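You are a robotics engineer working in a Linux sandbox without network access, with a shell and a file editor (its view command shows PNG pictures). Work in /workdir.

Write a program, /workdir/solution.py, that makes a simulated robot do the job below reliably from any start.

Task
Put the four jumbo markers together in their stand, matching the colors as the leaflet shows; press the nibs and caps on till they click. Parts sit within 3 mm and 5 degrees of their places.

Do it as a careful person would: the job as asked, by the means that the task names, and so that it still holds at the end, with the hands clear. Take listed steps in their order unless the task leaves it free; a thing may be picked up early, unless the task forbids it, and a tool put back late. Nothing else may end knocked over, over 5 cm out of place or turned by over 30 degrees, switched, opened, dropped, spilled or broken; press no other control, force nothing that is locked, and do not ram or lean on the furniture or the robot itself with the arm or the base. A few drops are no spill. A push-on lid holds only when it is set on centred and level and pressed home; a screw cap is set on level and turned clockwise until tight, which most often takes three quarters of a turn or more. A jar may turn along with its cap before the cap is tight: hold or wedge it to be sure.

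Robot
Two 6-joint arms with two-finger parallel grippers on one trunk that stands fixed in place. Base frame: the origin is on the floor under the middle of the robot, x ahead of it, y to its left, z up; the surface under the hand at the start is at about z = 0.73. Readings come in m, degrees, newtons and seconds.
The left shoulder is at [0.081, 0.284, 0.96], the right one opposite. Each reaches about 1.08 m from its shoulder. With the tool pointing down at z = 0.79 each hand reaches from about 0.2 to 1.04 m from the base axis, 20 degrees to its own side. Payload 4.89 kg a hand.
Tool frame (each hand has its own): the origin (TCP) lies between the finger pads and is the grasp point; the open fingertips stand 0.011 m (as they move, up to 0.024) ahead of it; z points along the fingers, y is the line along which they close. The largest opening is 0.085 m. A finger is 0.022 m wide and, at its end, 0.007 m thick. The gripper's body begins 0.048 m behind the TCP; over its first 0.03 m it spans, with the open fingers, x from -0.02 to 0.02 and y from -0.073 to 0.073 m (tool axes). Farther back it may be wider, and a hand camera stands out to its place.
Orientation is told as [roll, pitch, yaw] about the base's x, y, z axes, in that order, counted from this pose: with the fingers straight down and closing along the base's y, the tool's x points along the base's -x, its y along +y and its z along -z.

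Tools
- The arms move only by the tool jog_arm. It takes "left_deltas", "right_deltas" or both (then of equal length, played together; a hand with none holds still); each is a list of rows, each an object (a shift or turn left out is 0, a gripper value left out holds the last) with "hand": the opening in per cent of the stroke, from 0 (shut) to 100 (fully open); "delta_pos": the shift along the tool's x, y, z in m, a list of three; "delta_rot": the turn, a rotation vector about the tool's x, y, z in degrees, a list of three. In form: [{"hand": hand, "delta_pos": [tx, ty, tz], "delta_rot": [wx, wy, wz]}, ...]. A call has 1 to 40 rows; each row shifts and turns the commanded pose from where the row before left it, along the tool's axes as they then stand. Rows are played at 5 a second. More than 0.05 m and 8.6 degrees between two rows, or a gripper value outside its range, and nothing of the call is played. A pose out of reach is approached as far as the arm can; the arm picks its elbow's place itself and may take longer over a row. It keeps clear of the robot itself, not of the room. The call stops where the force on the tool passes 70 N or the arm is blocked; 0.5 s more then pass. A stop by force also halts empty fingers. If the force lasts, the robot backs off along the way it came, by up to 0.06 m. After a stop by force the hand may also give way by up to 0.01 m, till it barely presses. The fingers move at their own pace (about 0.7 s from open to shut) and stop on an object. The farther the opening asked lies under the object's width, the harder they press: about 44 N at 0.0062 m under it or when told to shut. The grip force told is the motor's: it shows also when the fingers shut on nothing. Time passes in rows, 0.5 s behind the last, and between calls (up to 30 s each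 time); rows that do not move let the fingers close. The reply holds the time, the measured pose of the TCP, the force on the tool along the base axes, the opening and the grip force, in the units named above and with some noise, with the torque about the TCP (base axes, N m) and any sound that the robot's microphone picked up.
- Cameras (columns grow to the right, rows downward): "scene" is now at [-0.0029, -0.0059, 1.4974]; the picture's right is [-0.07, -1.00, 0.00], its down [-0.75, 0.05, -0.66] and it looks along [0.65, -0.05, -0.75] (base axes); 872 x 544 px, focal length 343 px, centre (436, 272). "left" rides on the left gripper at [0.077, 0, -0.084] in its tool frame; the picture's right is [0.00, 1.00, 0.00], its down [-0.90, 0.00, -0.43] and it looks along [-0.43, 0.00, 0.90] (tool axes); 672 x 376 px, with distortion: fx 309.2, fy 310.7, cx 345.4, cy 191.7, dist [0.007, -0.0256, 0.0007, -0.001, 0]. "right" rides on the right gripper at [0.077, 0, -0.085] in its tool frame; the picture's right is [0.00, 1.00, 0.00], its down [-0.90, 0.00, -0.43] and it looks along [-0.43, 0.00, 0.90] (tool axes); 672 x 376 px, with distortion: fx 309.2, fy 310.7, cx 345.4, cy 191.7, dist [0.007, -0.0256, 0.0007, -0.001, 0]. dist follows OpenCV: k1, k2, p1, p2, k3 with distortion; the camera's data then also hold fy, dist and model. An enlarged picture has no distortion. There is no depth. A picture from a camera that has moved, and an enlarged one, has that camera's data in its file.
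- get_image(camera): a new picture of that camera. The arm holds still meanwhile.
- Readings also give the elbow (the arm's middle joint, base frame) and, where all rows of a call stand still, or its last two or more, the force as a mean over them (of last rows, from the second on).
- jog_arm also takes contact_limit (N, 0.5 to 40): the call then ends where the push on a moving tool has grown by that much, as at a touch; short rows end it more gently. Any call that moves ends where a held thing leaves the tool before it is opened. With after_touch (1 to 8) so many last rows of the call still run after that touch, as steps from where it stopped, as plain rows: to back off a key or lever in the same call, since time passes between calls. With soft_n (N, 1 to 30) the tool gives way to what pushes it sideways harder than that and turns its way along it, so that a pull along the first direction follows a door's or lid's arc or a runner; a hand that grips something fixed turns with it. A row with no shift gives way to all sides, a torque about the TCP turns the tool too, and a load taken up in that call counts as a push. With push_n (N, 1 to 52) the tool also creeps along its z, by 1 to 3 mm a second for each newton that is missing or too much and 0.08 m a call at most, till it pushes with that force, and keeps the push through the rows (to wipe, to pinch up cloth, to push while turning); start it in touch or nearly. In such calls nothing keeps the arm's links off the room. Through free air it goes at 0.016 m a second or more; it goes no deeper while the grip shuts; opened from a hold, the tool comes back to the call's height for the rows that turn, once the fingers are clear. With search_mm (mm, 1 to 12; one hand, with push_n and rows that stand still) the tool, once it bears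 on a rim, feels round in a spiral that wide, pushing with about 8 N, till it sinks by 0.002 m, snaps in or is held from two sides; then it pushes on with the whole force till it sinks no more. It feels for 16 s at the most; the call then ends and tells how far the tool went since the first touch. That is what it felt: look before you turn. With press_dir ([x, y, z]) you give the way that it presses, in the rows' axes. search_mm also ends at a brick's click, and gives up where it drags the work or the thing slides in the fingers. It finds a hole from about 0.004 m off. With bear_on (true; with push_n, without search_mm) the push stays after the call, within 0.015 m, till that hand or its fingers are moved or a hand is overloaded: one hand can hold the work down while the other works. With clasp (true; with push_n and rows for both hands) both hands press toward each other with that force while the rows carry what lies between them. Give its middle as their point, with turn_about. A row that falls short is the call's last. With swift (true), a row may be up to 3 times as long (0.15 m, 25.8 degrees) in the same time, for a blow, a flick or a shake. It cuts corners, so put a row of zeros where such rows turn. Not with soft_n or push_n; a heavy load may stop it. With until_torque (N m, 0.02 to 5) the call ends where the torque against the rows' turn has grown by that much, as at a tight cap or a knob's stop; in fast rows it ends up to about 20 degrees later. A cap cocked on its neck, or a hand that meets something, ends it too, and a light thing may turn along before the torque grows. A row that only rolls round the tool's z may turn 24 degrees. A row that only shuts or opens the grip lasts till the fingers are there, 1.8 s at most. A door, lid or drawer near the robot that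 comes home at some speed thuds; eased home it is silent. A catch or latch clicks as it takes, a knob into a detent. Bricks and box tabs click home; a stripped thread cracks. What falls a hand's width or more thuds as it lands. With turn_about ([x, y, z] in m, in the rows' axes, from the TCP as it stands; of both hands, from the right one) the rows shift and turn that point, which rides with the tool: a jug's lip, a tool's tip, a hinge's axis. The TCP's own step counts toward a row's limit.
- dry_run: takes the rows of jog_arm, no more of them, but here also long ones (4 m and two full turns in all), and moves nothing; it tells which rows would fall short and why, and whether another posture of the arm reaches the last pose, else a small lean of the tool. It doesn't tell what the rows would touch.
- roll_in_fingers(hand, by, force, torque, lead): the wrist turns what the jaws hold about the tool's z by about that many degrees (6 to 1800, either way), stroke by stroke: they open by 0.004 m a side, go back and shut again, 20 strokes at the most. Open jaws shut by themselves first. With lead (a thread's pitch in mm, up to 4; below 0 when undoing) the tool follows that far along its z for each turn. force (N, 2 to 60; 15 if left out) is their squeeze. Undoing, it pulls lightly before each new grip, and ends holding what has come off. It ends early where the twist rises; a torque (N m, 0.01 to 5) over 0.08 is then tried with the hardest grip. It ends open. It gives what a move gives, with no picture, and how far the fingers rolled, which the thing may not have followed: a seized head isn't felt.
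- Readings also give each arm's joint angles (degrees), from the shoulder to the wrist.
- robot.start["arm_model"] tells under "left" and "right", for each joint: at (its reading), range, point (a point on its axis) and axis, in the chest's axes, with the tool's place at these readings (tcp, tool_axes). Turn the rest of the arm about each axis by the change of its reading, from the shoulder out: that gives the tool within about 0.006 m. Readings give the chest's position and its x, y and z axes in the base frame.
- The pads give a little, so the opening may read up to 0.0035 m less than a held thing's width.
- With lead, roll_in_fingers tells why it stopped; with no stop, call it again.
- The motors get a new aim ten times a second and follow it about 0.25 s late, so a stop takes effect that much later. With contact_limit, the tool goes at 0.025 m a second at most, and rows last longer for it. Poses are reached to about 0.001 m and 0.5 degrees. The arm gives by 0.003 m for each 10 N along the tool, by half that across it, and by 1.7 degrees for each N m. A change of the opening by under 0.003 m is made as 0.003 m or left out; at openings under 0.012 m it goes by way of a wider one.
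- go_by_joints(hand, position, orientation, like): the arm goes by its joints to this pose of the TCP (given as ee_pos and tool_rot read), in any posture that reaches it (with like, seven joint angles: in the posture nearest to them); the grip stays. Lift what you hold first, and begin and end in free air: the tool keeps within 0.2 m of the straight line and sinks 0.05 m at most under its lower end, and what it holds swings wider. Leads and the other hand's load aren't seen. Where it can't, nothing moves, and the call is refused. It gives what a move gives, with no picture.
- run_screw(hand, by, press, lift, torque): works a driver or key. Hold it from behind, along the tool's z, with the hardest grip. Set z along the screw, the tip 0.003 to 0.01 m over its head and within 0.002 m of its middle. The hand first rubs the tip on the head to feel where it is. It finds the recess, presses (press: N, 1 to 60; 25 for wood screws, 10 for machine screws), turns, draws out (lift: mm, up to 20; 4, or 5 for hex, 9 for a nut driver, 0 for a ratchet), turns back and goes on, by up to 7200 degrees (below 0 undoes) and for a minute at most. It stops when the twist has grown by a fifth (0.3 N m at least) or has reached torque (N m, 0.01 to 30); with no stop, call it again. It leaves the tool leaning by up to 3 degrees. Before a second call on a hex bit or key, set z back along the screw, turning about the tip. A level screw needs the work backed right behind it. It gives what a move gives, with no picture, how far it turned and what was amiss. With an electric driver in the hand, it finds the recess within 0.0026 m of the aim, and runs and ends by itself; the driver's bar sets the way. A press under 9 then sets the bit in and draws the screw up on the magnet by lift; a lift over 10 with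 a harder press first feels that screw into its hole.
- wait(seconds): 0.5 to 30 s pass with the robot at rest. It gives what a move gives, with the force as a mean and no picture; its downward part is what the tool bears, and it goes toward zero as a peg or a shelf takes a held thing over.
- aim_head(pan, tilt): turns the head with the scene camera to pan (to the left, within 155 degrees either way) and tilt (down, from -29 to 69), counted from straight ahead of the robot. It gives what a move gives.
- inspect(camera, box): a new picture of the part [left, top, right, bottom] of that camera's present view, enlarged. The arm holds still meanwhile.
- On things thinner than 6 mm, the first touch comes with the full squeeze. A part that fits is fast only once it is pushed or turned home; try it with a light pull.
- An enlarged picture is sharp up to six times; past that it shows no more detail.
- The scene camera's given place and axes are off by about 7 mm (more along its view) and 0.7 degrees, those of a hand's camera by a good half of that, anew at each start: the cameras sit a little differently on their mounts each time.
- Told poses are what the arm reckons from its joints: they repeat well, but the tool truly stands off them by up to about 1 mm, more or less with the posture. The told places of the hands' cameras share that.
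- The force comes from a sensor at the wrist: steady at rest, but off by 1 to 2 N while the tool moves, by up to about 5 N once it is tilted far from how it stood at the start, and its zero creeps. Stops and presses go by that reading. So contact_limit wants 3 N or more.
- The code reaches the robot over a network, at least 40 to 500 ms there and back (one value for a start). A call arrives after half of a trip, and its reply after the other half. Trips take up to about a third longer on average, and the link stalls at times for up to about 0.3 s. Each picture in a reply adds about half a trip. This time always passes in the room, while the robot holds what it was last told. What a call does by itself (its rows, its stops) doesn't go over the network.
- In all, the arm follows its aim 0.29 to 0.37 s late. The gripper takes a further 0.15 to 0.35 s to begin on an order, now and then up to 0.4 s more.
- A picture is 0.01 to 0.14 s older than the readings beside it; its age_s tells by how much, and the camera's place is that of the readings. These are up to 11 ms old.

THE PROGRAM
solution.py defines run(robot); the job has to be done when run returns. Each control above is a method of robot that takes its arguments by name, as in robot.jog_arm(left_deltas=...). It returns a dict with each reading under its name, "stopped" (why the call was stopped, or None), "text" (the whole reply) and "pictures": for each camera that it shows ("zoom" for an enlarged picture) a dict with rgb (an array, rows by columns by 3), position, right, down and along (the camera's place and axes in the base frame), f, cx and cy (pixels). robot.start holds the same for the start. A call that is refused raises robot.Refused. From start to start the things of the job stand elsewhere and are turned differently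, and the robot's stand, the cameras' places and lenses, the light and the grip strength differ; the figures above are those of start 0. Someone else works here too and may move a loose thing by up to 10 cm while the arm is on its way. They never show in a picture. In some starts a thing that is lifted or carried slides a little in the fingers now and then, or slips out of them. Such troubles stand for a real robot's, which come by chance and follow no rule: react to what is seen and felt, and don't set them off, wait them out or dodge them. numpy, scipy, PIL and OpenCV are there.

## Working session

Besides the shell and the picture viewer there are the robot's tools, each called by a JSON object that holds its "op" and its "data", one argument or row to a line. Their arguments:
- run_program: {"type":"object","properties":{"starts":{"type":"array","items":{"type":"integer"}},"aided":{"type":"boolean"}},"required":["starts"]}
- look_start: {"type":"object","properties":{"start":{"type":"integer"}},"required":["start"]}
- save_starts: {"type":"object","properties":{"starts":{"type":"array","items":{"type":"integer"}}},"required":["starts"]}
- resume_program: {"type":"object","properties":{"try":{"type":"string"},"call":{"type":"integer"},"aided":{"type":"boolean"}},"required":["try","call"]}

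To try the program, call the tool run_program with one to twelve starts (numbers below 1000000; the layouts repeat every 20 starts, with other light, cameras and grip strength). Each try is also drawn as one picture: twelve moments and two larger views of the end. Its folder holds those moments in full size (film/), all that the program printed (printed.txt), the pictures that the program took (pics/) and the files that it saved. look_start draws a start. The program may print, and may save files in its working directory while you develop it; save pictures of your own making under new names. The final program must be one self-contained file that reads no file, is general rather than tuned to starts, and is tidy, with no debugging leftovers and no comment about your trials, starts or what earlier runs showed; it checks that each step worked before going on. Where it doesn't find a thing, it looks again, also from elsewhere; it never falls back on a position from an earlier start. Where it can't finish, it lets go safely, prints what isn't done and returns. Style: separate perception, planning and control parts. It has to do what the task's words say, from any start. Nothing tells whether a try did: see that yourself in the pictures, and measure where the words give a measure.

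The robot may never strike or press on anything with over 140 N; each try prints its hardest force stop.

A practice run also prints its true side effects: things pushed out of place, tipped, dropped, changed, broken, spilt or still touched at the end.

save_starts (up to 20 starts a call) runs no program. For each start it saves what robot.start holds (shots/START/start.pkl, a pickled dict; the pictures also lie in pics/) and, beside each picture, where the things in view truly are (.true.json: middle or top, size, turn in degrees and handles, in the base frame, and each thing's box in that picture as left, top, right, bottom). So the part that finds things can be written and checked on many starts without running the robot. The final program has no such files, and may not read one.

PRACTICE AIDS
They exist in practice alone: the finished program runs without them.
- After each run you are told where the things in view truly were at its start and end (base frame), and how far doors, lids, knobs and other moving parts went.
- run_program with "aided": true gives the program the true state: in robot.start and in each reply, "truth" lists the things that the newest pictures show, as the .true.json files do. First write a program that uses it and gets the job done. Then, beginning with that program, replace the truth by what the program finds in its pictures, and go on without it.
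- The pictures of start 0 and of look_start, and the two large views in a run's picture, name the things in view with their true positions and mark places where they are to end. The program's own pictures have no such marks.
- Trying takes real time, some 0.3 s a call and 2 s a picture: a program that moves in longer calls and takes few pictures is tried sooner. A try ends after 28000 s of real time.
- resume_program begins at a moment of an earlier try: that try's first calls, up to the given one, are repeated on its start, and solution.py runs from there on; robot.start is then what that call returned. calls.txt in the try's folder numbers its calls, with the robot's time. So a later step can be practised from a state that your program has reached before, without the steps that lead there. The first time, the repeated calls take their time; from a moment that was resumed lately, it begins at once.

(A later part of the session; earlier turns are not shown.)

```bash
cd /workdir; wc -l src/*.py; ls runs | tail -20
```

```text
  177 src/a_head.py
  261 src/b_see.py
  219 src/c_see.py
  347 src/d_plan.py
  176 src/e_control.py
  355 src/f_job.py
 1535 total
007_start2
008_start101
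008_start103
008_start107
008_start112
008_start114
008_start119
009_start101
010_start103
010_start107
010_start112
010_start114
011_start112
012_start201
013_start201
013_start202
013_start203
013_start207
013_start212
013_start214
```

```bash
cd /workdir; cat src/a_head.py src/b_see.py
```

```text
"""Put four jumbo markers together in their stand: barrels, ink cores, nibs, caps.

The file has five parts: the kit's dimensions, perception, planning, control and the job.
Lengths are in metres and angles in degrees, in the robot's base frame unless said otherwise.
"""
import collections
import contextlib
import copy
import itertools
import re
from dataclasses import dataclass

import cv2
import numpy as np
from scipy import ndimage
from scipy.optimize import least_squares
from scipy.spatial.transform import Rotation

# ======================================================================================
# The kit, and a little geometry
# ======================================================================================

MM = 0.001
UP = np.array([0.0, 0.0, 1.0])
HANDS = {"left": 1, "right": -1}
COLOURS = ("pink", "yellow", "green", "blue")
STEPS = ("barrel", "core", "nib", "cap")  # the leaflet's order


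@dataclass
class Kind:
    """A kind of part: a solid of revolution, and how it goes into its marker."""
    pieces: list  # convex pieces from foot to head: (is coloured, [(height, radius), ...] in mm)
    grip: float  # height over the foot at which it is held
    seat: float  # height of its foot over the stand's top when it is in place
    mouth: float  # the same, when it rests on the rim that it has to pass
    clicks: bool
    release: float = 0.0  # how far short of its seat the fingers have to let go of it

    @property
    def length(self):
        return self.pieces[-1][1][-1][0] * MM

    @property
    def racked(self):
        return not self.clicks

    @property
    def radius(self):
        return max(r for _, circles in self.pieces for _, r in circles) * MM


KINDS = {
    "barrel": Kind([(True, [(0, 9), (1, 10), (28.4, 10)]), (False, [(28.4, 10), (69, 10)]),
                    (True, [(69, 10), (78, 10)]), (True, [(78, 7.5), (85, 7.5)])],
                   grip=0.070, seat=-0.025, mouth=0.0, clicks=False),
    "core": Kind([(True, [(0, 4), (1.5, 5.2), (8.4, 5.2)]), (False, [(8.4, 5.2), (79.6, 5.2)]),
                  (True, [(79.6, 5.2), (86.5, 5.2), (88, 4)])],
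                 grip=0.080, seat=-0.017, mouth=0.060, clicks=False, release=0.009),
    "nib": Kind([(True, [(0, 10), (24, 10)]), (False, [(24, 7.5), (30, 7.5), (40, 3.6)]),
                 (True, [(40, 2.6), (44, 2.6), (48, 1)])],
                grip=0.012, seat=0.053, mouth=0.060, clicks=True),
    "cap": Kind([(True, [(0, 10), (32, 10), (34, 8.5)])],
                grip=0.018, seat=0.077, mouth=0.083, clicks=True),
}
NECK, NECK_RADIUS = (0.024, 0.030), 0.0075  # the nib's white neck above its sleeve
RING_RADIUS, RING_HEIGHT, HOLE_RADIUS, PITCH = 0.018, 0.0006, 0.0105, 0.056
RING = [(True, [(RING_HEIGHT / MM, RING_RADIUS / MM)])]

# The board that carries the stand, measured from the middle of the stand's top.
TABLE_LEVEL, MAT_LEVEL, RACK_LEVEL = -0.047, -0.030, -0.006
TABLE = (-2.0, 2.0, -2.0, 2.0, TABLE_LEVEL)  # x from, x to, y from, y to, top
MAT = (-0.185, 0.135, -0.370, 0.370, MAT_LEVEL)
STAND = (-0.032, 0.032, -0.119, 0.119, 0.0)
RACKS = [(0.052, 0.088, 0.140, 0.350, RACK_LEVEL), (0.052, 0.088, -0.350, -0.140, RACK_LEVEL)]
ROW = [side * (0.161 + k * PITCH) for side in (1, -1) for k in range(4)]
RACK_X, PEG_X, PEG_RADIUS, PEG_HEIGHT = 0.070, -0.060, 0.007, 0.005
TABLE_HINT = 0.73  # about where the table is, until the hands' cameras have measured it


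def unit(v):
    return v / np.linalg.norm(v, axis=-1, keepdims=True)


def turn(axis, degrees):
    return Rotation.from_euler(axis, degrees, degrees=True).as_matrix()


def heading(degrees):
    return turn("z", degrees)[:, 0]


def azimuth(v):
    return np.degrees(np.arctan2(v[1], v[0]))


def wrap(degrees):
    return (degrees + 180.0) % 360.0 - 180.0


def angle_between(a, b):
    return np.degrees(np.arccos(np.clip(unit(a) @ unit(b), -1, 1)))


def basis(axis):
    """Columns x, y, z with z along the axis and y level."""
    side = np.cross(UP, axis)
    y = unit(side) if np.linalg.norm(side) > 1e-3 else unit(np.cross(axis, [1.0, 0, 0]))
    return np.column_stack([np.cross(y, axis), y, axis])


@dataclass
class Frame:
    """An origin and three axes (the columns of a matrix)."""
    origin: np.ndarray
    axes: np.ndarray

    def to_world(self, points):
        return self.origin + np.asarray(points) @ self.axes.T

    def to_local(self, points):
        return (np.asarray(points) - self.origin) @ self.axes

    def shifted(self, shift):
        return Frame(self.origin + shift, self.axes)

    def then(self, other):
        return Frame(self.to_world(other.origin), self.axes @ other.axes)

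    def inverse(self):
        return Frame(-self.origin @ self.axes, self.axes.T)


@dataclass
class Pose:
    """Where a solid of revolution is: the middle of its foot, and the way to its head."""
    foot: np.ndarray
    axis: np.ndarray

    def at(self, height):
        return self.foot + height * self.axis

    def flipped(self, length):
        return Pose(self.at(length), -self.axis)

    def moved_by(self, frame):
        return Pose(frame.to_world(self.foot), frame.axes @ self.axis)


def joint_height(kind):
    """The height over the stand's top (mm) from which a part shows when it is in place."""
    return (kind.seat if kind.clicks else kind.mouth) / MM


def marker_pieces(steps_done):
    """What shows of a marker after so many steps, with heights counted from the stand's top."""
    pieces, ceiling = [], np.inf
    for kind in [KINDS[name] for name in STEPS[:steps_done]][::-1]:
        pieces = clip_pieces(kind.pieces, kind.seat / MM, joint_height(kind), ceiling) + pieces
        ceiling = min(ceiling, joint_height(kind))
    return RING + pieces


def marker_top(steps_done):
    return marker_pieces(steps_done)[-1][1][-1][0] * MM


def clip_pieces(pieces, lift, low, high):
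    """The pieces, lifted and cut to the heights between low and high (all in mm)."""
    kept = []
    for coloured, circles in pieces:
        heights, radii = (np.array(circles, float) + (lift, 0)).T
        if min(heights[-1], high) - max(heights[0], low) > 0.5:
            cut = np.unique(np.clip(heights, low, high))
            kept.append((coloured, list(zip(cut, np.interp(cut, heights, radii)))))
    return kept


# ======================================================================================
# Perception
# ======================================================================================

PLAIN, COLOURED, PALE = 0, 1, 2
CIRCLE = np.array([(np.cos(a), np.sin(a), 0) for a in np.linspace(0, 2 * np.pi, 36, endpoint=False)])


def camera_frame(picture):
    u, _, vt = np.linalg.svd(np.column_stack([picture[k] for k in ("right", "down", "along")]))
    return Frame(np.array(picture["position"], float), u @ vt)


class View:
    """An undistorted picture, the frame of its camera, and a mask of the pixels to leave aside."""

    def __init__(self, picture, camera):
        self.rgb = cv2.GaussianBlur(picture["rgb"].astype(np.float32), (0, 0), 0.8)
        self.camera = camera
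        self.hidden = np.zeros(self.rgb.shape[:2], bool)
        self.f = picture["f"]
        self.centre = np.array([picture["cx"], picture["cy"]]) - 0.5
        self.size = np.array(self.rgb.shape[1::-1])
        self.tints = {}

    def without(self, solids=(), hulls=()):
        """This view with more left aside: solids as (pieces, pose), and the hulls of sets of points."""
        mask = np.zeros(self.hidden.shape, np.uint8)
        for pieces, pose in solids:
            for _, pixels, _ in silhouettes(self, pieces, pose):
                paint(mask, pixels, 1)
        for points in hulls:
            paint(mask, cv2.convexHull(self.project(points).astype(np.float32))[:, 0], 1)
        view = copy.copy(self)
        view.hidden = self.hidden | (cv2.dilate(mask, np.ones((7, 7))) > 0)
        return view

    def project(self, points):
        local = self.camera.to_local(points)
        return self.centre + self.f * local[..., :2] / np.maximum(local[..., 2:], 0.005)

    def shows(self, points, border=0):
        pixels = self.project(points)
        return np.all((pixels >= border) & (pixels <= self.size - 1 - border), axis=-1)

    def on_level(self, pixels, z):
        """Where the rays through these pixels meet the level z."""
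        flat = (np.asarray(pixels, float) - self.centre) / self.f
        rays = np.concatenate([flat, np.ones_like(flat[..., :1])], axis=-1) @ self.camera.axes.T
        return self.camera.origin + rays * (z - self.camera.origin[2]) / np.minimum(rays[..., 2:], -0.01)

    def scale(self, point):
        """Pixels to the metre at this point."""
        return self.f / max(self.camera.to_local(point)[2], 0.02)

    def tint(self, colour):
        """How clearly each pixel has the colour, from 0 to 1, whatever its brightness."""
        if colour not in self.tints:
            r, g, b = cv2.split(self.rgb)
            lead = {"pink": np.minimum(r - g, 2 * (b - g)), "yellow": g - b - np.abs(r - g),
                    "green": g - np.maximum(r, b), "blue": b - np.maximum(r, g)}[colour]
            self.tints[colour] = np.clip((lead / (self.rgb.max(axis=2) + 10) - 0.1) / 0.35, 0, 1)
        return self.tints[colour]

    def darkness(self):
        return np.clip((45 - self.rgb.max(axis=2)) / 25, 0, 1)


def sample(image, pixels):
    grid = np.asarray(pixels, np.float32).reshape(len(pixels), -1, 2)
    values = cv2.remap(image, grid, None, cv2.INTER_LINEAR, borderMode=cv2.BORDER_REPLICATE)
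    return values.reshape(np.shape(pixels)[:-1] + image.shape[2:])


def silhouettes(view, pieces, pose):
    """Each piece's outline as (is coloured, pixels, points), the farthest piece first."""
    axes, eye = basis(pose.axis), (view.camera.origin - pose.foot) @ pose.axis / MM
    outlines = []
    for coloured, circles in sorted(pieces, key=lambda p: -max(p[1][0][0] - eye, eye - p[1][-1][0])):
        points = pose.foot + np.concatenate([CIRCLE * r + UP * h for h, r in circles]) * MM @ axes.T
        pixels = view.project(points)
        hull = cv2.convexHull(pixels.astype(np.float32), returnPoints=False)[:, 0]
        outlines.append((coloured, pixels[hull], points[hull]))
    return outlines


def paint(canvas, pixels, value):
    cv2.fillConvexPoly(canvas, np.round(np.clip(pixels, -5000, 5000) * 16).astype(np.int32), value, shift=4)


def colour_edges(view, pieces, pose):
    """Points where the model's colour ends, with the picture's normals that lead out of it."""
    labels = np.zeros(view.rgb.shape[:2], np.uint8)
    spacing = max(2.0, 0.8 * MM * view.scale(pose.foot))
    points, normals = [], []
    for coloured, pixels, corners in silhouettes(view, pieces, pose):
        paint(labels, pixels, COLOURED if coloured else PLAIN)
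        sides = np.roll(pixels, -1, axis=0) - pixels
        run = np.concatenate([[0], np.cumsum(np.linalg.norm(sides, axis=1) + 1e-9)])
        place = np.interp(np.arange(0, run[-1], max(spacing, run[-1] / 400)), run, np.arange(len(run)))
        side, share = place.astype(int), (place % 1)[:, None]
        points.append(corners[side] * (1 - share) + np.roll(corners, -1, axis=0)[side] * share)
        normals.append(unit(sides[side][:, ::-1] * (1, -1) + 1e-12))
    points, normals = np.concatenate(points), np.concatenate(normals)
    shown = view.shows(points, border=4)
    points, normals = points[shown], normals[shown]
    pixels = view.project(points)
    inner, outer = (labels[tuple(np.round(pixels + k * normals).astype(int).T[::-1])] for k in (-1.8, 1.8))
    edge = (inner != outer) & ~view.hidden[tuple(np.round(pixels).astype(int).T[::-1])]
    return points[edge], (normals * np.where(inner == COLOURED, 1, -1)[:, None])[edge]


def seek_edges(view, tint, points, normals, reach):
    """How far along each normal the colour really ends (pixels), and whether it clearly does."""
    scale = view.scale(points.mean(axis=0))
    width, span = int(np.clip(0.8 * MM * scale, 2, 5)), int(max(3, reach * scale))
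    steps = np.arange(-span - width, span + width + 1)
    pixels = view.project(points)
    line = sample(tint, pixels[:, None] + steps[:, None] * normals[:, None])
    kernel = np.concatenate([np.ones(width), [0], -np.ones(width)]) / width
    drop = ndimage.correlate1d(line, kernel, axis=1)[:, width:-width]
    steps = steps[width:-width]
    best = np.argmax(drop * (1 - 0.4 * (steps / span) ** 2), axis=1)
    fine = steps[best][:, None] + np.arange(-2.5, 2.6, 0.5)
    colours = sample(view.rgb, pixels[:, None] + fine[..., None] * normals[:, None])
    change = np.square(np.diff(colours, axis=1)).sum(axis=2) ** 2 + 1e-6
    offsets = ((fine[:, 1:] - 0.25) * change).sum(axis=1) / change.sum(axis=1)
    return offsets, drop[np.arange(len(best)), best] > 0.2


@dataclass
class Prior:
    """What is known of a pose beforehand: the spread of a point on its axis, and of its lean."""
    pose: Pose
    spread: tuple  # mm, along the three axes
    lean: tuple  # degrees, toward the three axes
    height: float = 0.0
    axes: np.ndarray = None

    def equations(self, pose):
        """Weighted rows and misfits for a step (shift in mm, turn about the prior's point in degrees)."""
        axes = np.eye(3) if self.axes is None else self.axes
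        rows = np.zeros((6, 6))
        rows[:3, :3] = axes.T
        rows[3:, 3:] = np.cross(pose.axis, axes.T)
        misfit = np.concatenate([(self.pose.at(self.height) - pose.at(self.height)) @ axes / MM,
                                 np.degrees((self.pose.axis - pose.axis) @ axes)])
        weights = 1 / np.array(self.spread + self.lean, float)
        return rows * weights[:, None], misfit * weights


def fit(views, colour, pieces, prior, reach=4 * MM, shaded=False):
    """Fit a model to the edges of its colour; gives the pose and the share of edges confirmed."""
    pose, share = prior.pose, 0.0
    tints = [np.maximum(v.tint(colour), v.darkness()) if shaded else v.tint(colour) for v in views]
    for span in np.repeat(np.geomspace(reach, 0.8 * MM, 4), 2):
        pivot = pose.at(prior.height)
        rows, misfits, slack, expected = [], [], [], 0
        for view, tint in zip(views, tints):
            points, normals = colour_edges(view, pieces, pose)
            expected += len(points)
            if len(points) < 6:
                continue
            offsets, clear = seek_edges(view, tint, points, normals, span)
            local = view.camera.to_local(points)
            slope = np.column_stack([normals, -(normals * local[:, :2]).sum(axis=1) / local[:, 2]])
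            slope = slope @ view.camera.axes.T
            pixel = local[:, 2] / view.f / MM
            swing = np.radians(np.cross((points - pivot) / MM, slope))
            rows.append(np.column_stack([slope, swing, pixel])[clear])
            misfits.append((offsets * pixel)[clear])
            slack.append(np.maximum(0.5, 1.2 * pixel)[clear])
        if sum(map(len, rows)) < 6:
            return pose, 0.0
        rows, misfits, slack = np.concatenate(rows), np.concatenate(misfits), np.concatenate(slack)
        step = robust_step(rows, misfits, np.maximum(slack, span / MM / 3) / 2, *prior.equations(pose))
        axis = Rotation.from_rotvec(step[3:6], degrees=True).apply(pose.axis)
        pose = Pose(pivot + step[:3] * MM - prior.height * axis, axis)
        share = np.sum(np.abs(misfits - rows @ step) < slack) / expected
    return pose, share


def robust_step(rows, misfits, spread, prior_rows, prior_misfits):
    """Least squares that ignores strays; the last unknown is a blur that widens every outline."""
    known = np.zeros((7, 7))
    known[:6, :6] = prior_rows.T @ prior_rows + 1e-3 * np.eye(6)
    known[6, 6] = 1 / 0.3 ** 2
    pull = np.append(prior_rows.T @ prior_misfits, 0)
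    step = np.zeros(7)
    for _ in range(4):
        weights = min(1, 30 / len(rows)) / (spread ** 2 + (misfits - rows @ step) ** 2)
        step = np.linalg.solve(known + rows.T * weights @ rows, pull + rows.T * weights @ misfits)
    return step


def level_grid(low, high, z, cell):
    x, y = np.meshgrid(*(np.arange(a, b, cell) for a, b in zip(low, high)), indexing="ij")
    return np.dstack([x, y, np.full_like(x, z)])


def find_rings(view, z, around=(0.6, 0.0), reach=0.5):
    """The middles of the stand's four rings by colour, or None."""
    cell = 2 * MM
    grid = level_grid(np.subtract(around, reach), np.add(around, reach), z, cell)
    radius = np.hypot(*np.mgrid[-13:14, -13:14]) * cell
    ring = (radius > HOLE_RADIUS + MM) & (radius < RING_RADIUS - MM)
    halo = (radius > RING_RADIUS + 2 * MM) & (radius < RING_RADIUS + 7 * MM)
    kernel = (ring / ring.sum() - halo / halo.sum()).astype(np.float32)
    pixels, shown, peaks = view.project(grid), view.shows(grid), []
    for colour in COLOURS:
        score = cv2.filter2D(sample(view.tint(colour), pixels) * shown, -1, kernel)
        tops = (score == cv2.dilate(score, np.ones((11, 11)))) & (score > 0.2)
        peaks.append(sorted(zip(score[tops], grid[tops]), key=lambda peak: -peak[0])[:4])
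    for four in sorted(itertools.product(*peaks), key=lambda four: -sum(score for score, _ in four)):
        rings = dict(zip(COLOURS, (point for _, point in four)))
        stand, slots = stand_from_rings(rings)
        if all(np.linalg.norm(stand.to_world([0, slots[c], 0]) - rings[c]) < 6 * MM for c in COLOURS):
            return rings
    return None


def stand_from_rings(rings):
    """The stand's frame (y along the row, to the left) and each colour's place along it."""
    order = sorted(COLOURS, key=lambda colour: rings[colour][1])
    stand = Frame(np.mean(list(rings.values()), axis=0), turn("z", azimuth(rings[order[3]] - rings[order[0]]) - 90))
    return stand, {colour: (k - 1.5) * PITCH for k, colour in enumerate(order)}


def ring_outlines(view, stand):
    """The pixels on the outer edge of each ring in this view, by colour."""
    outlines = {}
    for colour, middle in (find_rings(view, stand.origin[2], stand.origin[:2], 0.16) or {}).items():
        pose, share = fit([view], colour, RING, Prior(Pose(middle, UP), (5, 5, 10), (1, 1, 1)))
        if share > 0.6:
            points, normals = colour_edges(view, RING, pose)
            offsets, clear = seek_edges(view, view.tint(colour), points, normals, MM)
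            outlines[colour] = (view.project(points) + offsets[:, None] * normals)[clear]
    return outlines


def calibrate(sightings, mount, stand, slots):
    """A hand camera's mount and the stand's frame, from (tool, view, ring outlines) on several sides."""
    def unpack(x):
        error = Frame(x[:3] * MM, Rotation.from_rotvec(x[3:6], degrees=True).as_matrix())
        return mount.then(error), Frame(stand.origin + x[6:9] * MM, turn("z", x[9]) @ stand.axes)

    def misfits(x):
        camera, guess = unpack(x)
        parts = [x[:3] / 3, x[3:6] / 0.4]
        for tool, view, outlines in sightings:
            view.camera = tool.then(camera)
            for colour, pixels in outlines.items():
                middle = guess.to_world([0, slots[colour], RING_HEIGHT])
                spokes = view.on_level(pixels, middle[2]) - middle
                parts.append((np.linalg.norm(spokes, axis=1) - RING_RADIUS) / MM - x[10])
        return np.concatenate(parts)

    rough = least_squares(misfits, np.zeros(11))
    result = least_squares(misfits, rough.x, loss="soft_l1", f_scale=0.4)
    return *unpack(result.x), np.median(np.abs(result.fun)) * MM
```

```bash
cd /workdir; cat src/c_see.py
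```

```text
CELL, WALL, HEAP = 0.01, 0.9, 0.07  # the clutter map's cell; how high a wall and a heap of cloth are
MAP_LOW, MAP_HIGH = np.array([-0.18, -0.9]), np.array([0.6, 0.9])


@dataclass
class Sighting:
    name: str
    colour: str
    pose: Pose
    share: float  # of its edges that the pictures confirm


def overlap(view, colour, pieces, pose):
    """How well the model matches the colour in and around it: from 0 to 1, and in pixels explained."""
    outlines = silhouettes(view, pieces, pose)
    corners = np.concatenate([pixels for _, pixels, _ in outlines])
    halo = int(4 * MM * view.scale(pose.foot)) + 1
    low = np.clip(corners.min(axis=0) - halo, 0, view.size).astype(int)
    high = np.clip(corners.max(axis=0) + halo + 1, 0, view.size).astype(int)
    window = np.s_[low[1]:high[1], low[0]:high[0]]
    tint, shown = view.tint(colour)[window], ~view.hidden[window]
    if tint.size == 0:
        return 0.0, 0.0
    labels = np.zeros(tint.shape, np.uint8)
    for coloured, pixels, _ in outlines:
        paint(labels, pixels - low, COLOURED if coloured else PALE)
    inside = (labels == COLOURED) & shown
    around = (cv2.dilate(labels, np.ones((2 * halo + 1,) * 2)) > 0) & shown & ~inside
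    right, wrong = tint[inside].sum(), (1 - tint[inside]).sum() + tint[around].sum()
    return right / (right + wrong + 1), right - wrong / 2


def resting_poses(view, kind, pixel, board):
    """Poses at rest (in a rack, lying, or on either end) that put a coloured end of the part at this pixel."""
    if kind.racked:
        head = view.on_level(pixel, board.level(MAT_LEVEL) + kind.length - 0.006)
        holes = board.frame.to_world([(RACK_X, y, MAT_LEVEL) for y in ROW])
        if np.linalg.norm((holes - head)[:, :2], axis=1).min() < 0.015:
            yield Pose(min(holes, key=lambda hole: np.linalg.norm(hole - head)), UP)
    for _, circles in (kind.pieces[0], kind.pieces[-1]) if kind.racked else kind.pieces[:1]:
        height = (circles[0][0] + circles[-1][0]) / 2 * MM
        ways = [(heading(a), kind.radius) for a in range(0, 360, 12)] + [(UP, height), (-UP, kind.length - height)]
        for (axis, over), level in itertools.product(ways, (STAND[4], RACK_LEVEL, MAT_LEVEL, TABLE_LEVEL)):
            pose = Pose(view.on_level(pixel, board.level(level) + over) - height * axis, axis)
            if level in (board.floor(pose.at(kind.length / 2), margin) for margin in (0, 6 * MM)):
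                yield pose


def shown_pieces(kind, pose, board):
    """A part's pieces, less what a rack hides of them."""
    if board.in_rack(pose):
        return clip_pieces(kind.pieces, 0, (RACK_LEVEL - MAT_LEVEL) / MM + 0.5, np.inf)
    return kind.pieces


def find_parts(view, colour, board):
    """The loose parts of this colour in the view, the clearest first."""
    guesses = []
    for pixel, name in itertools.product(colour_patches(view, colour, board), board.still_loose(colour)):
        kind = KINDS[name]
        for pose in likeliest(view, colour, kind, list(resting_poses(view, kind, pixel, board)), board):
            guess = refine([view], Sighting(name, colour, pose, 0), board)
            match, area = overlap(view, colour, shown_pieces(kind, pose, board), guess.pose)
            if match + board.in_rack(pose) / 4 > 0.5 and guess.share > 0.5:
                guesses.append((area * guess.share * (1 + board.in_rack(pose)), guess))
    found = []
    for _, guess in sorted(guesses, key=lambda item: -item[0]):
        if not any(guess.name == other.name or clash(view, guess, other) for other in found):
            found.append(guess)
    return found


def likeliest(view, colour, kind, poses, board):
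    """The few of these poses that are worth a fit: the best matches among those that differ much."""
    matches = [overlap(view, colour, shown_pieces(kind, pose, board), pose)[0] + board.in_rack(pose) / 4 for pose in poses]
    chosen = []
    for index in np.argsort(matches)[::-1]:
        pose = poses[index]
        if len(chosen) == 3 or matches[index] < max(0.35, 0.7 * max(matches)):
            break
        if all(pose.axis @ other.axis < 0.5 or abs(pose.foot[2] - other.foot[2]) > 0.01 for other in chosen):
            chosen.append(pose)
    return chosen


def colour_patches(view, colour, board):
    """The middle pixels of the patches of a colour that may belong to a part."""
    glint = 2 * int(2.5 * MM * view.scale(view.on_level(view.size / 2, board.level(MAT_LEVEL)))) + 1
    mask = cv2.morphologyEx(((view.tint(colour) > 0.5) & ~view.hidden).astype(np.uint8), cv2.MORPH_OPEN, np.ones((3, 3)))
    _, _, stats, middles = cv2.connectedComponentsWithStats(cv2.morphologyEx(mask, cv2.MORPH_CLOSE, np.ones((glint,) * 2)))
    for pixel, count in zip(middles[1:], stats[1:, cv2.CC_STAT_AREA]):
        point = view.on_level(pixel, board.level(MAT_LEVEL))
        if 40 < count / (view.scale(point) * MM) ** 2 < 3000 and not board.is_cluttered(point):
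            yield pixel


def in_full_view(view, part):
    spine = part.pose.at(np.linspace(0, KINDS[part.name].length, 5)[:, None])
    if not view.shows(spine, border=KINDS[part.name].radius * view.scale(spine[2])).all():
        return False
    return not view.hidden[tuple(view.project(spine).astype(int).T[::-1])].any()


def clash(view, a, b):
    """Whether two sightings explain the same patch of the picture."""
    def spine(sighting):
        return view.project(sighting.pose.at(np.linspace(0.1, 0.9, 12)[:, None] * KINDS[sighting.name].length))
    gap = np.linalg.norm(spine(a)[:, None] - spine(b), axis=2).min()
    return gap < 7 * MM * view.scale(a.pose.foot)


def hollowness(view, pose):
    """How much the cap's end at the pose's foot looks like a hole: near 0 for its flat top."""
    def brightness(radii):
        points = pose.foot + np.concatenate([CIRCLE * r for r in radii]) * MM @ basis(pose.axis).T
        return np.log(sample(view.rgb, view.project(points)).max(axis=1) + 4)
    bore, lip = brightness([1, 3, 5, 6.5]), brightness([9.2])
    return np.median(lip) - np.percentile(bore, 25), np.percentile(bore, 90) - np.percentile(bore, 10)


def refine(views, part, board, level=0.7):
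    """The sighting as these views have it; `level` (mm, degrees) is how far it may be off its floor."""
    kind = KINDS[part.name]
    lean = (level,) * 3 if abs(part.pose.axis[2]) > 0.95 else (15, 15, level)
    prior = Prior(part.pose, (6, 6, level), lean, kind.grip)
    pose, share = fit(views, part.colour, shown_pieces(kind, part.pose, board), prior, (3.5 + level) * MM)
    return Sighting(part.name, part.colour, pose, share)


def orient(views, sightings, board):
    """The best joint fit to several views, from these sightings of one part and their reverses."""
    name, colour, scored = sightings[0].name, sightings[0].colour, []
    kind = KINDS[name]
    sleeve = NECK[0] if name == "nib" else kind.length
    for level, penalty in ((0.7, 0), (8, 0.25)):  # it lies flat, or leans on something
        for pose in [pose for part in sightings for pose in (part.pose, part.pose.flipped(sleeve))]:
            guess = refine(views, Sighting(name, colour, pose, 0), board, level)
            score = guess.share + np.mean([overlap(view, colour, kind.pieces, guess.pose)[0] for view in views])
            if name == "cap":
                facing = [v for v in views if angle_between(guess.pose.foot - v.camera.origin, guess.pose.axis) < 70]
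                score += max([hollowness(view, guess.pose)[0] for view in facing], default=0.4) / 2
            scored.append((score - penalty, guess))
        if max(guess.share for _, guess in scored) > 0.75:
            break
    return max(scored, key=lambda item: item[0])[1]


def pose_in_hand(view, tool, colour, kind, held):
    """Where a held part is in the tool's frame: it may have slid or turned between the pads."""
    def edge_count(pose):
        return len(colour_edges(view, kind.pieces, pose)[0]) + 1

    def attempt(pose, across, lean, reach):
        axes = tool.axes @ np.column_stack([np.cross([0, 1, 0], pose.axis), [0, 1, 0], pose.axis])
        prior = Prior(pose.moved_by(tool), (across, 0.5, 4), (lean, 0.7, lean), kind.grip, axes)
        pose, share = fit([view], colour, kind.pieces, prior, reach, shaded=True)
        return pose, share * min(1, 1.2 * edge_count(pose) / edge_count(held.moved_by(tool)))

    best = attempt(held, 0.8, 2, 3 * MM)
    for swing, across, along in itertools.product((0, 12, -12, 25, -25), (0, 6, -6), (0, -6, 6, -12)):
        if best[1] > 0.8:
            break
        axis = turn("y", swing) @ held.axis
        point = held.at(kind.grip + along * MM) + across * MM * np.cross([0, 1, 0], held.axis)
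        other = attempt(Pose(point - kind.grip * axis, axis), 4, 8, 5 * MM)
        best = other if other[1] > best[1] + 0.1 else best
    return best[0].moved_by(tool.inverse()), best[1]


def marker_pose(views, colour, steps_done, expected):
    """Where a marker stands, from the parts that it has so far."""
    prior = Prior(expected, (2, 2, 1.5), (1.5,) * 3, marker_top(steps_done) / 2)
    return fit(views, colour, marker_pieces(steps_done), prior, shaded=True)


def seating(views, colour, name, expected):
    """The marker's pose and how far its topmost part stands proud of its seat; None if that isn't there."""
    kind, step = KINDS[name], STEPS.index(name)
    joint = joint_height(kind)
    upper = clip_pieces(kind.pieces, kind.seat / MM, joint, np.inf)
    lower = RING + clip_pieces(marker_pieces(step), 0, 0, joint)
    above = [(clip_pieces(marker_pieces(step + 1), 0, joint - 1, joint + 12), expected)]
    marker, _ = fit([view.without(above) for view in views], colour, lower, Prior(expected, (1.5, 1.5, 0.7), (1.5,) * 3))
    views = [view.without([(clip_pieces(marker_pieces(step + 1), 0, joint - 3, joint + 3), marker)]) for view in views]
    best, best_share = None, 0.5
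    for guess in (0, 5 * MM, 10 * MM, 16 * MM):
        prior = Prior(Pose(marker.at(guess), marker.axis), (0.6, 0.6, 5), (1.5,) * 3, joint * MM)
        pose, share = fit(views, colour, upper, prior, 3 * MM)
        if share > best_share:
            best, best_share = pose, share + 0.05
    return marker, None if best is None else (best.foot - marker.foot) @ marker.axis


def clutter_heights(view, stand):
    """How high the things around the board rise over each cell of a grid on the table."""
    grid = level_grid(MAP_LOW, MAP_HIGH, TABLE_LEVEL, CELL)
    r, g, b = cv2.split(sample(view.rgb, view.project(stand.to_world(grid))) + 4)
    warmth, yellowness = np.log(r / b), np.log(g / b) - 1.5 * np.log(r / g)
    x, y = grid[..., 0], grid[..., 1]
    beyond = np.max([MAT[0] - x, x - MAT[1], MAT[2] - y, y - MAT[3]], axis=0)
    rim = (beyond > 0.025) & (beyond < 0.05) & (x < 0)
    wood, mat = np.median(warmth[rim]), np.median(warmth[beyond < -0.03])
    cloth = solid_patches((yellowness > np.median(yellowness[rim]) + 0.25) & (beyond > 0.015), 3, 0.008)
    pale = (warmth < wood - 0.3 * (wood - mat)) | ~view.shows(stand.to_world(grid))
    tall = solid_patches(pale & (beyond > 0.015), 7, 0.004)
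    heights = tall * WALL
    for row in range(1, len(heights)):  # a card leans back from its foot; a wall runs on from the front
        heights[row] = np.minimum(heights[row], heights[row - 1] + 3.5 * CELL)
    return np.maximum(heights, np.minimum(1.5 * CELL * ndimage.distance_transform_edt(cloth), HEAP))


def solid_patches(mask, width, area):
    """The mask's large patches, with their holes filled and without what is under `width` cells wide."""
    mask = cv2.morphologyEx(mask.astype(np.uint8), cv2.MORPH_CLOSE, np.ones((3, 3)))
    mask = cv2.morphologyEx(ndimage.binary_fill_holes(mask).astype(np.uint8), cv2.MORPH_OPEN, np.ones((width,) * 2))
    patches, _ = ndimage.label(mask)
    return (patches > 0) & (np.bincount(patches.ravel())[patches] * CELL ** 2 > area)
```

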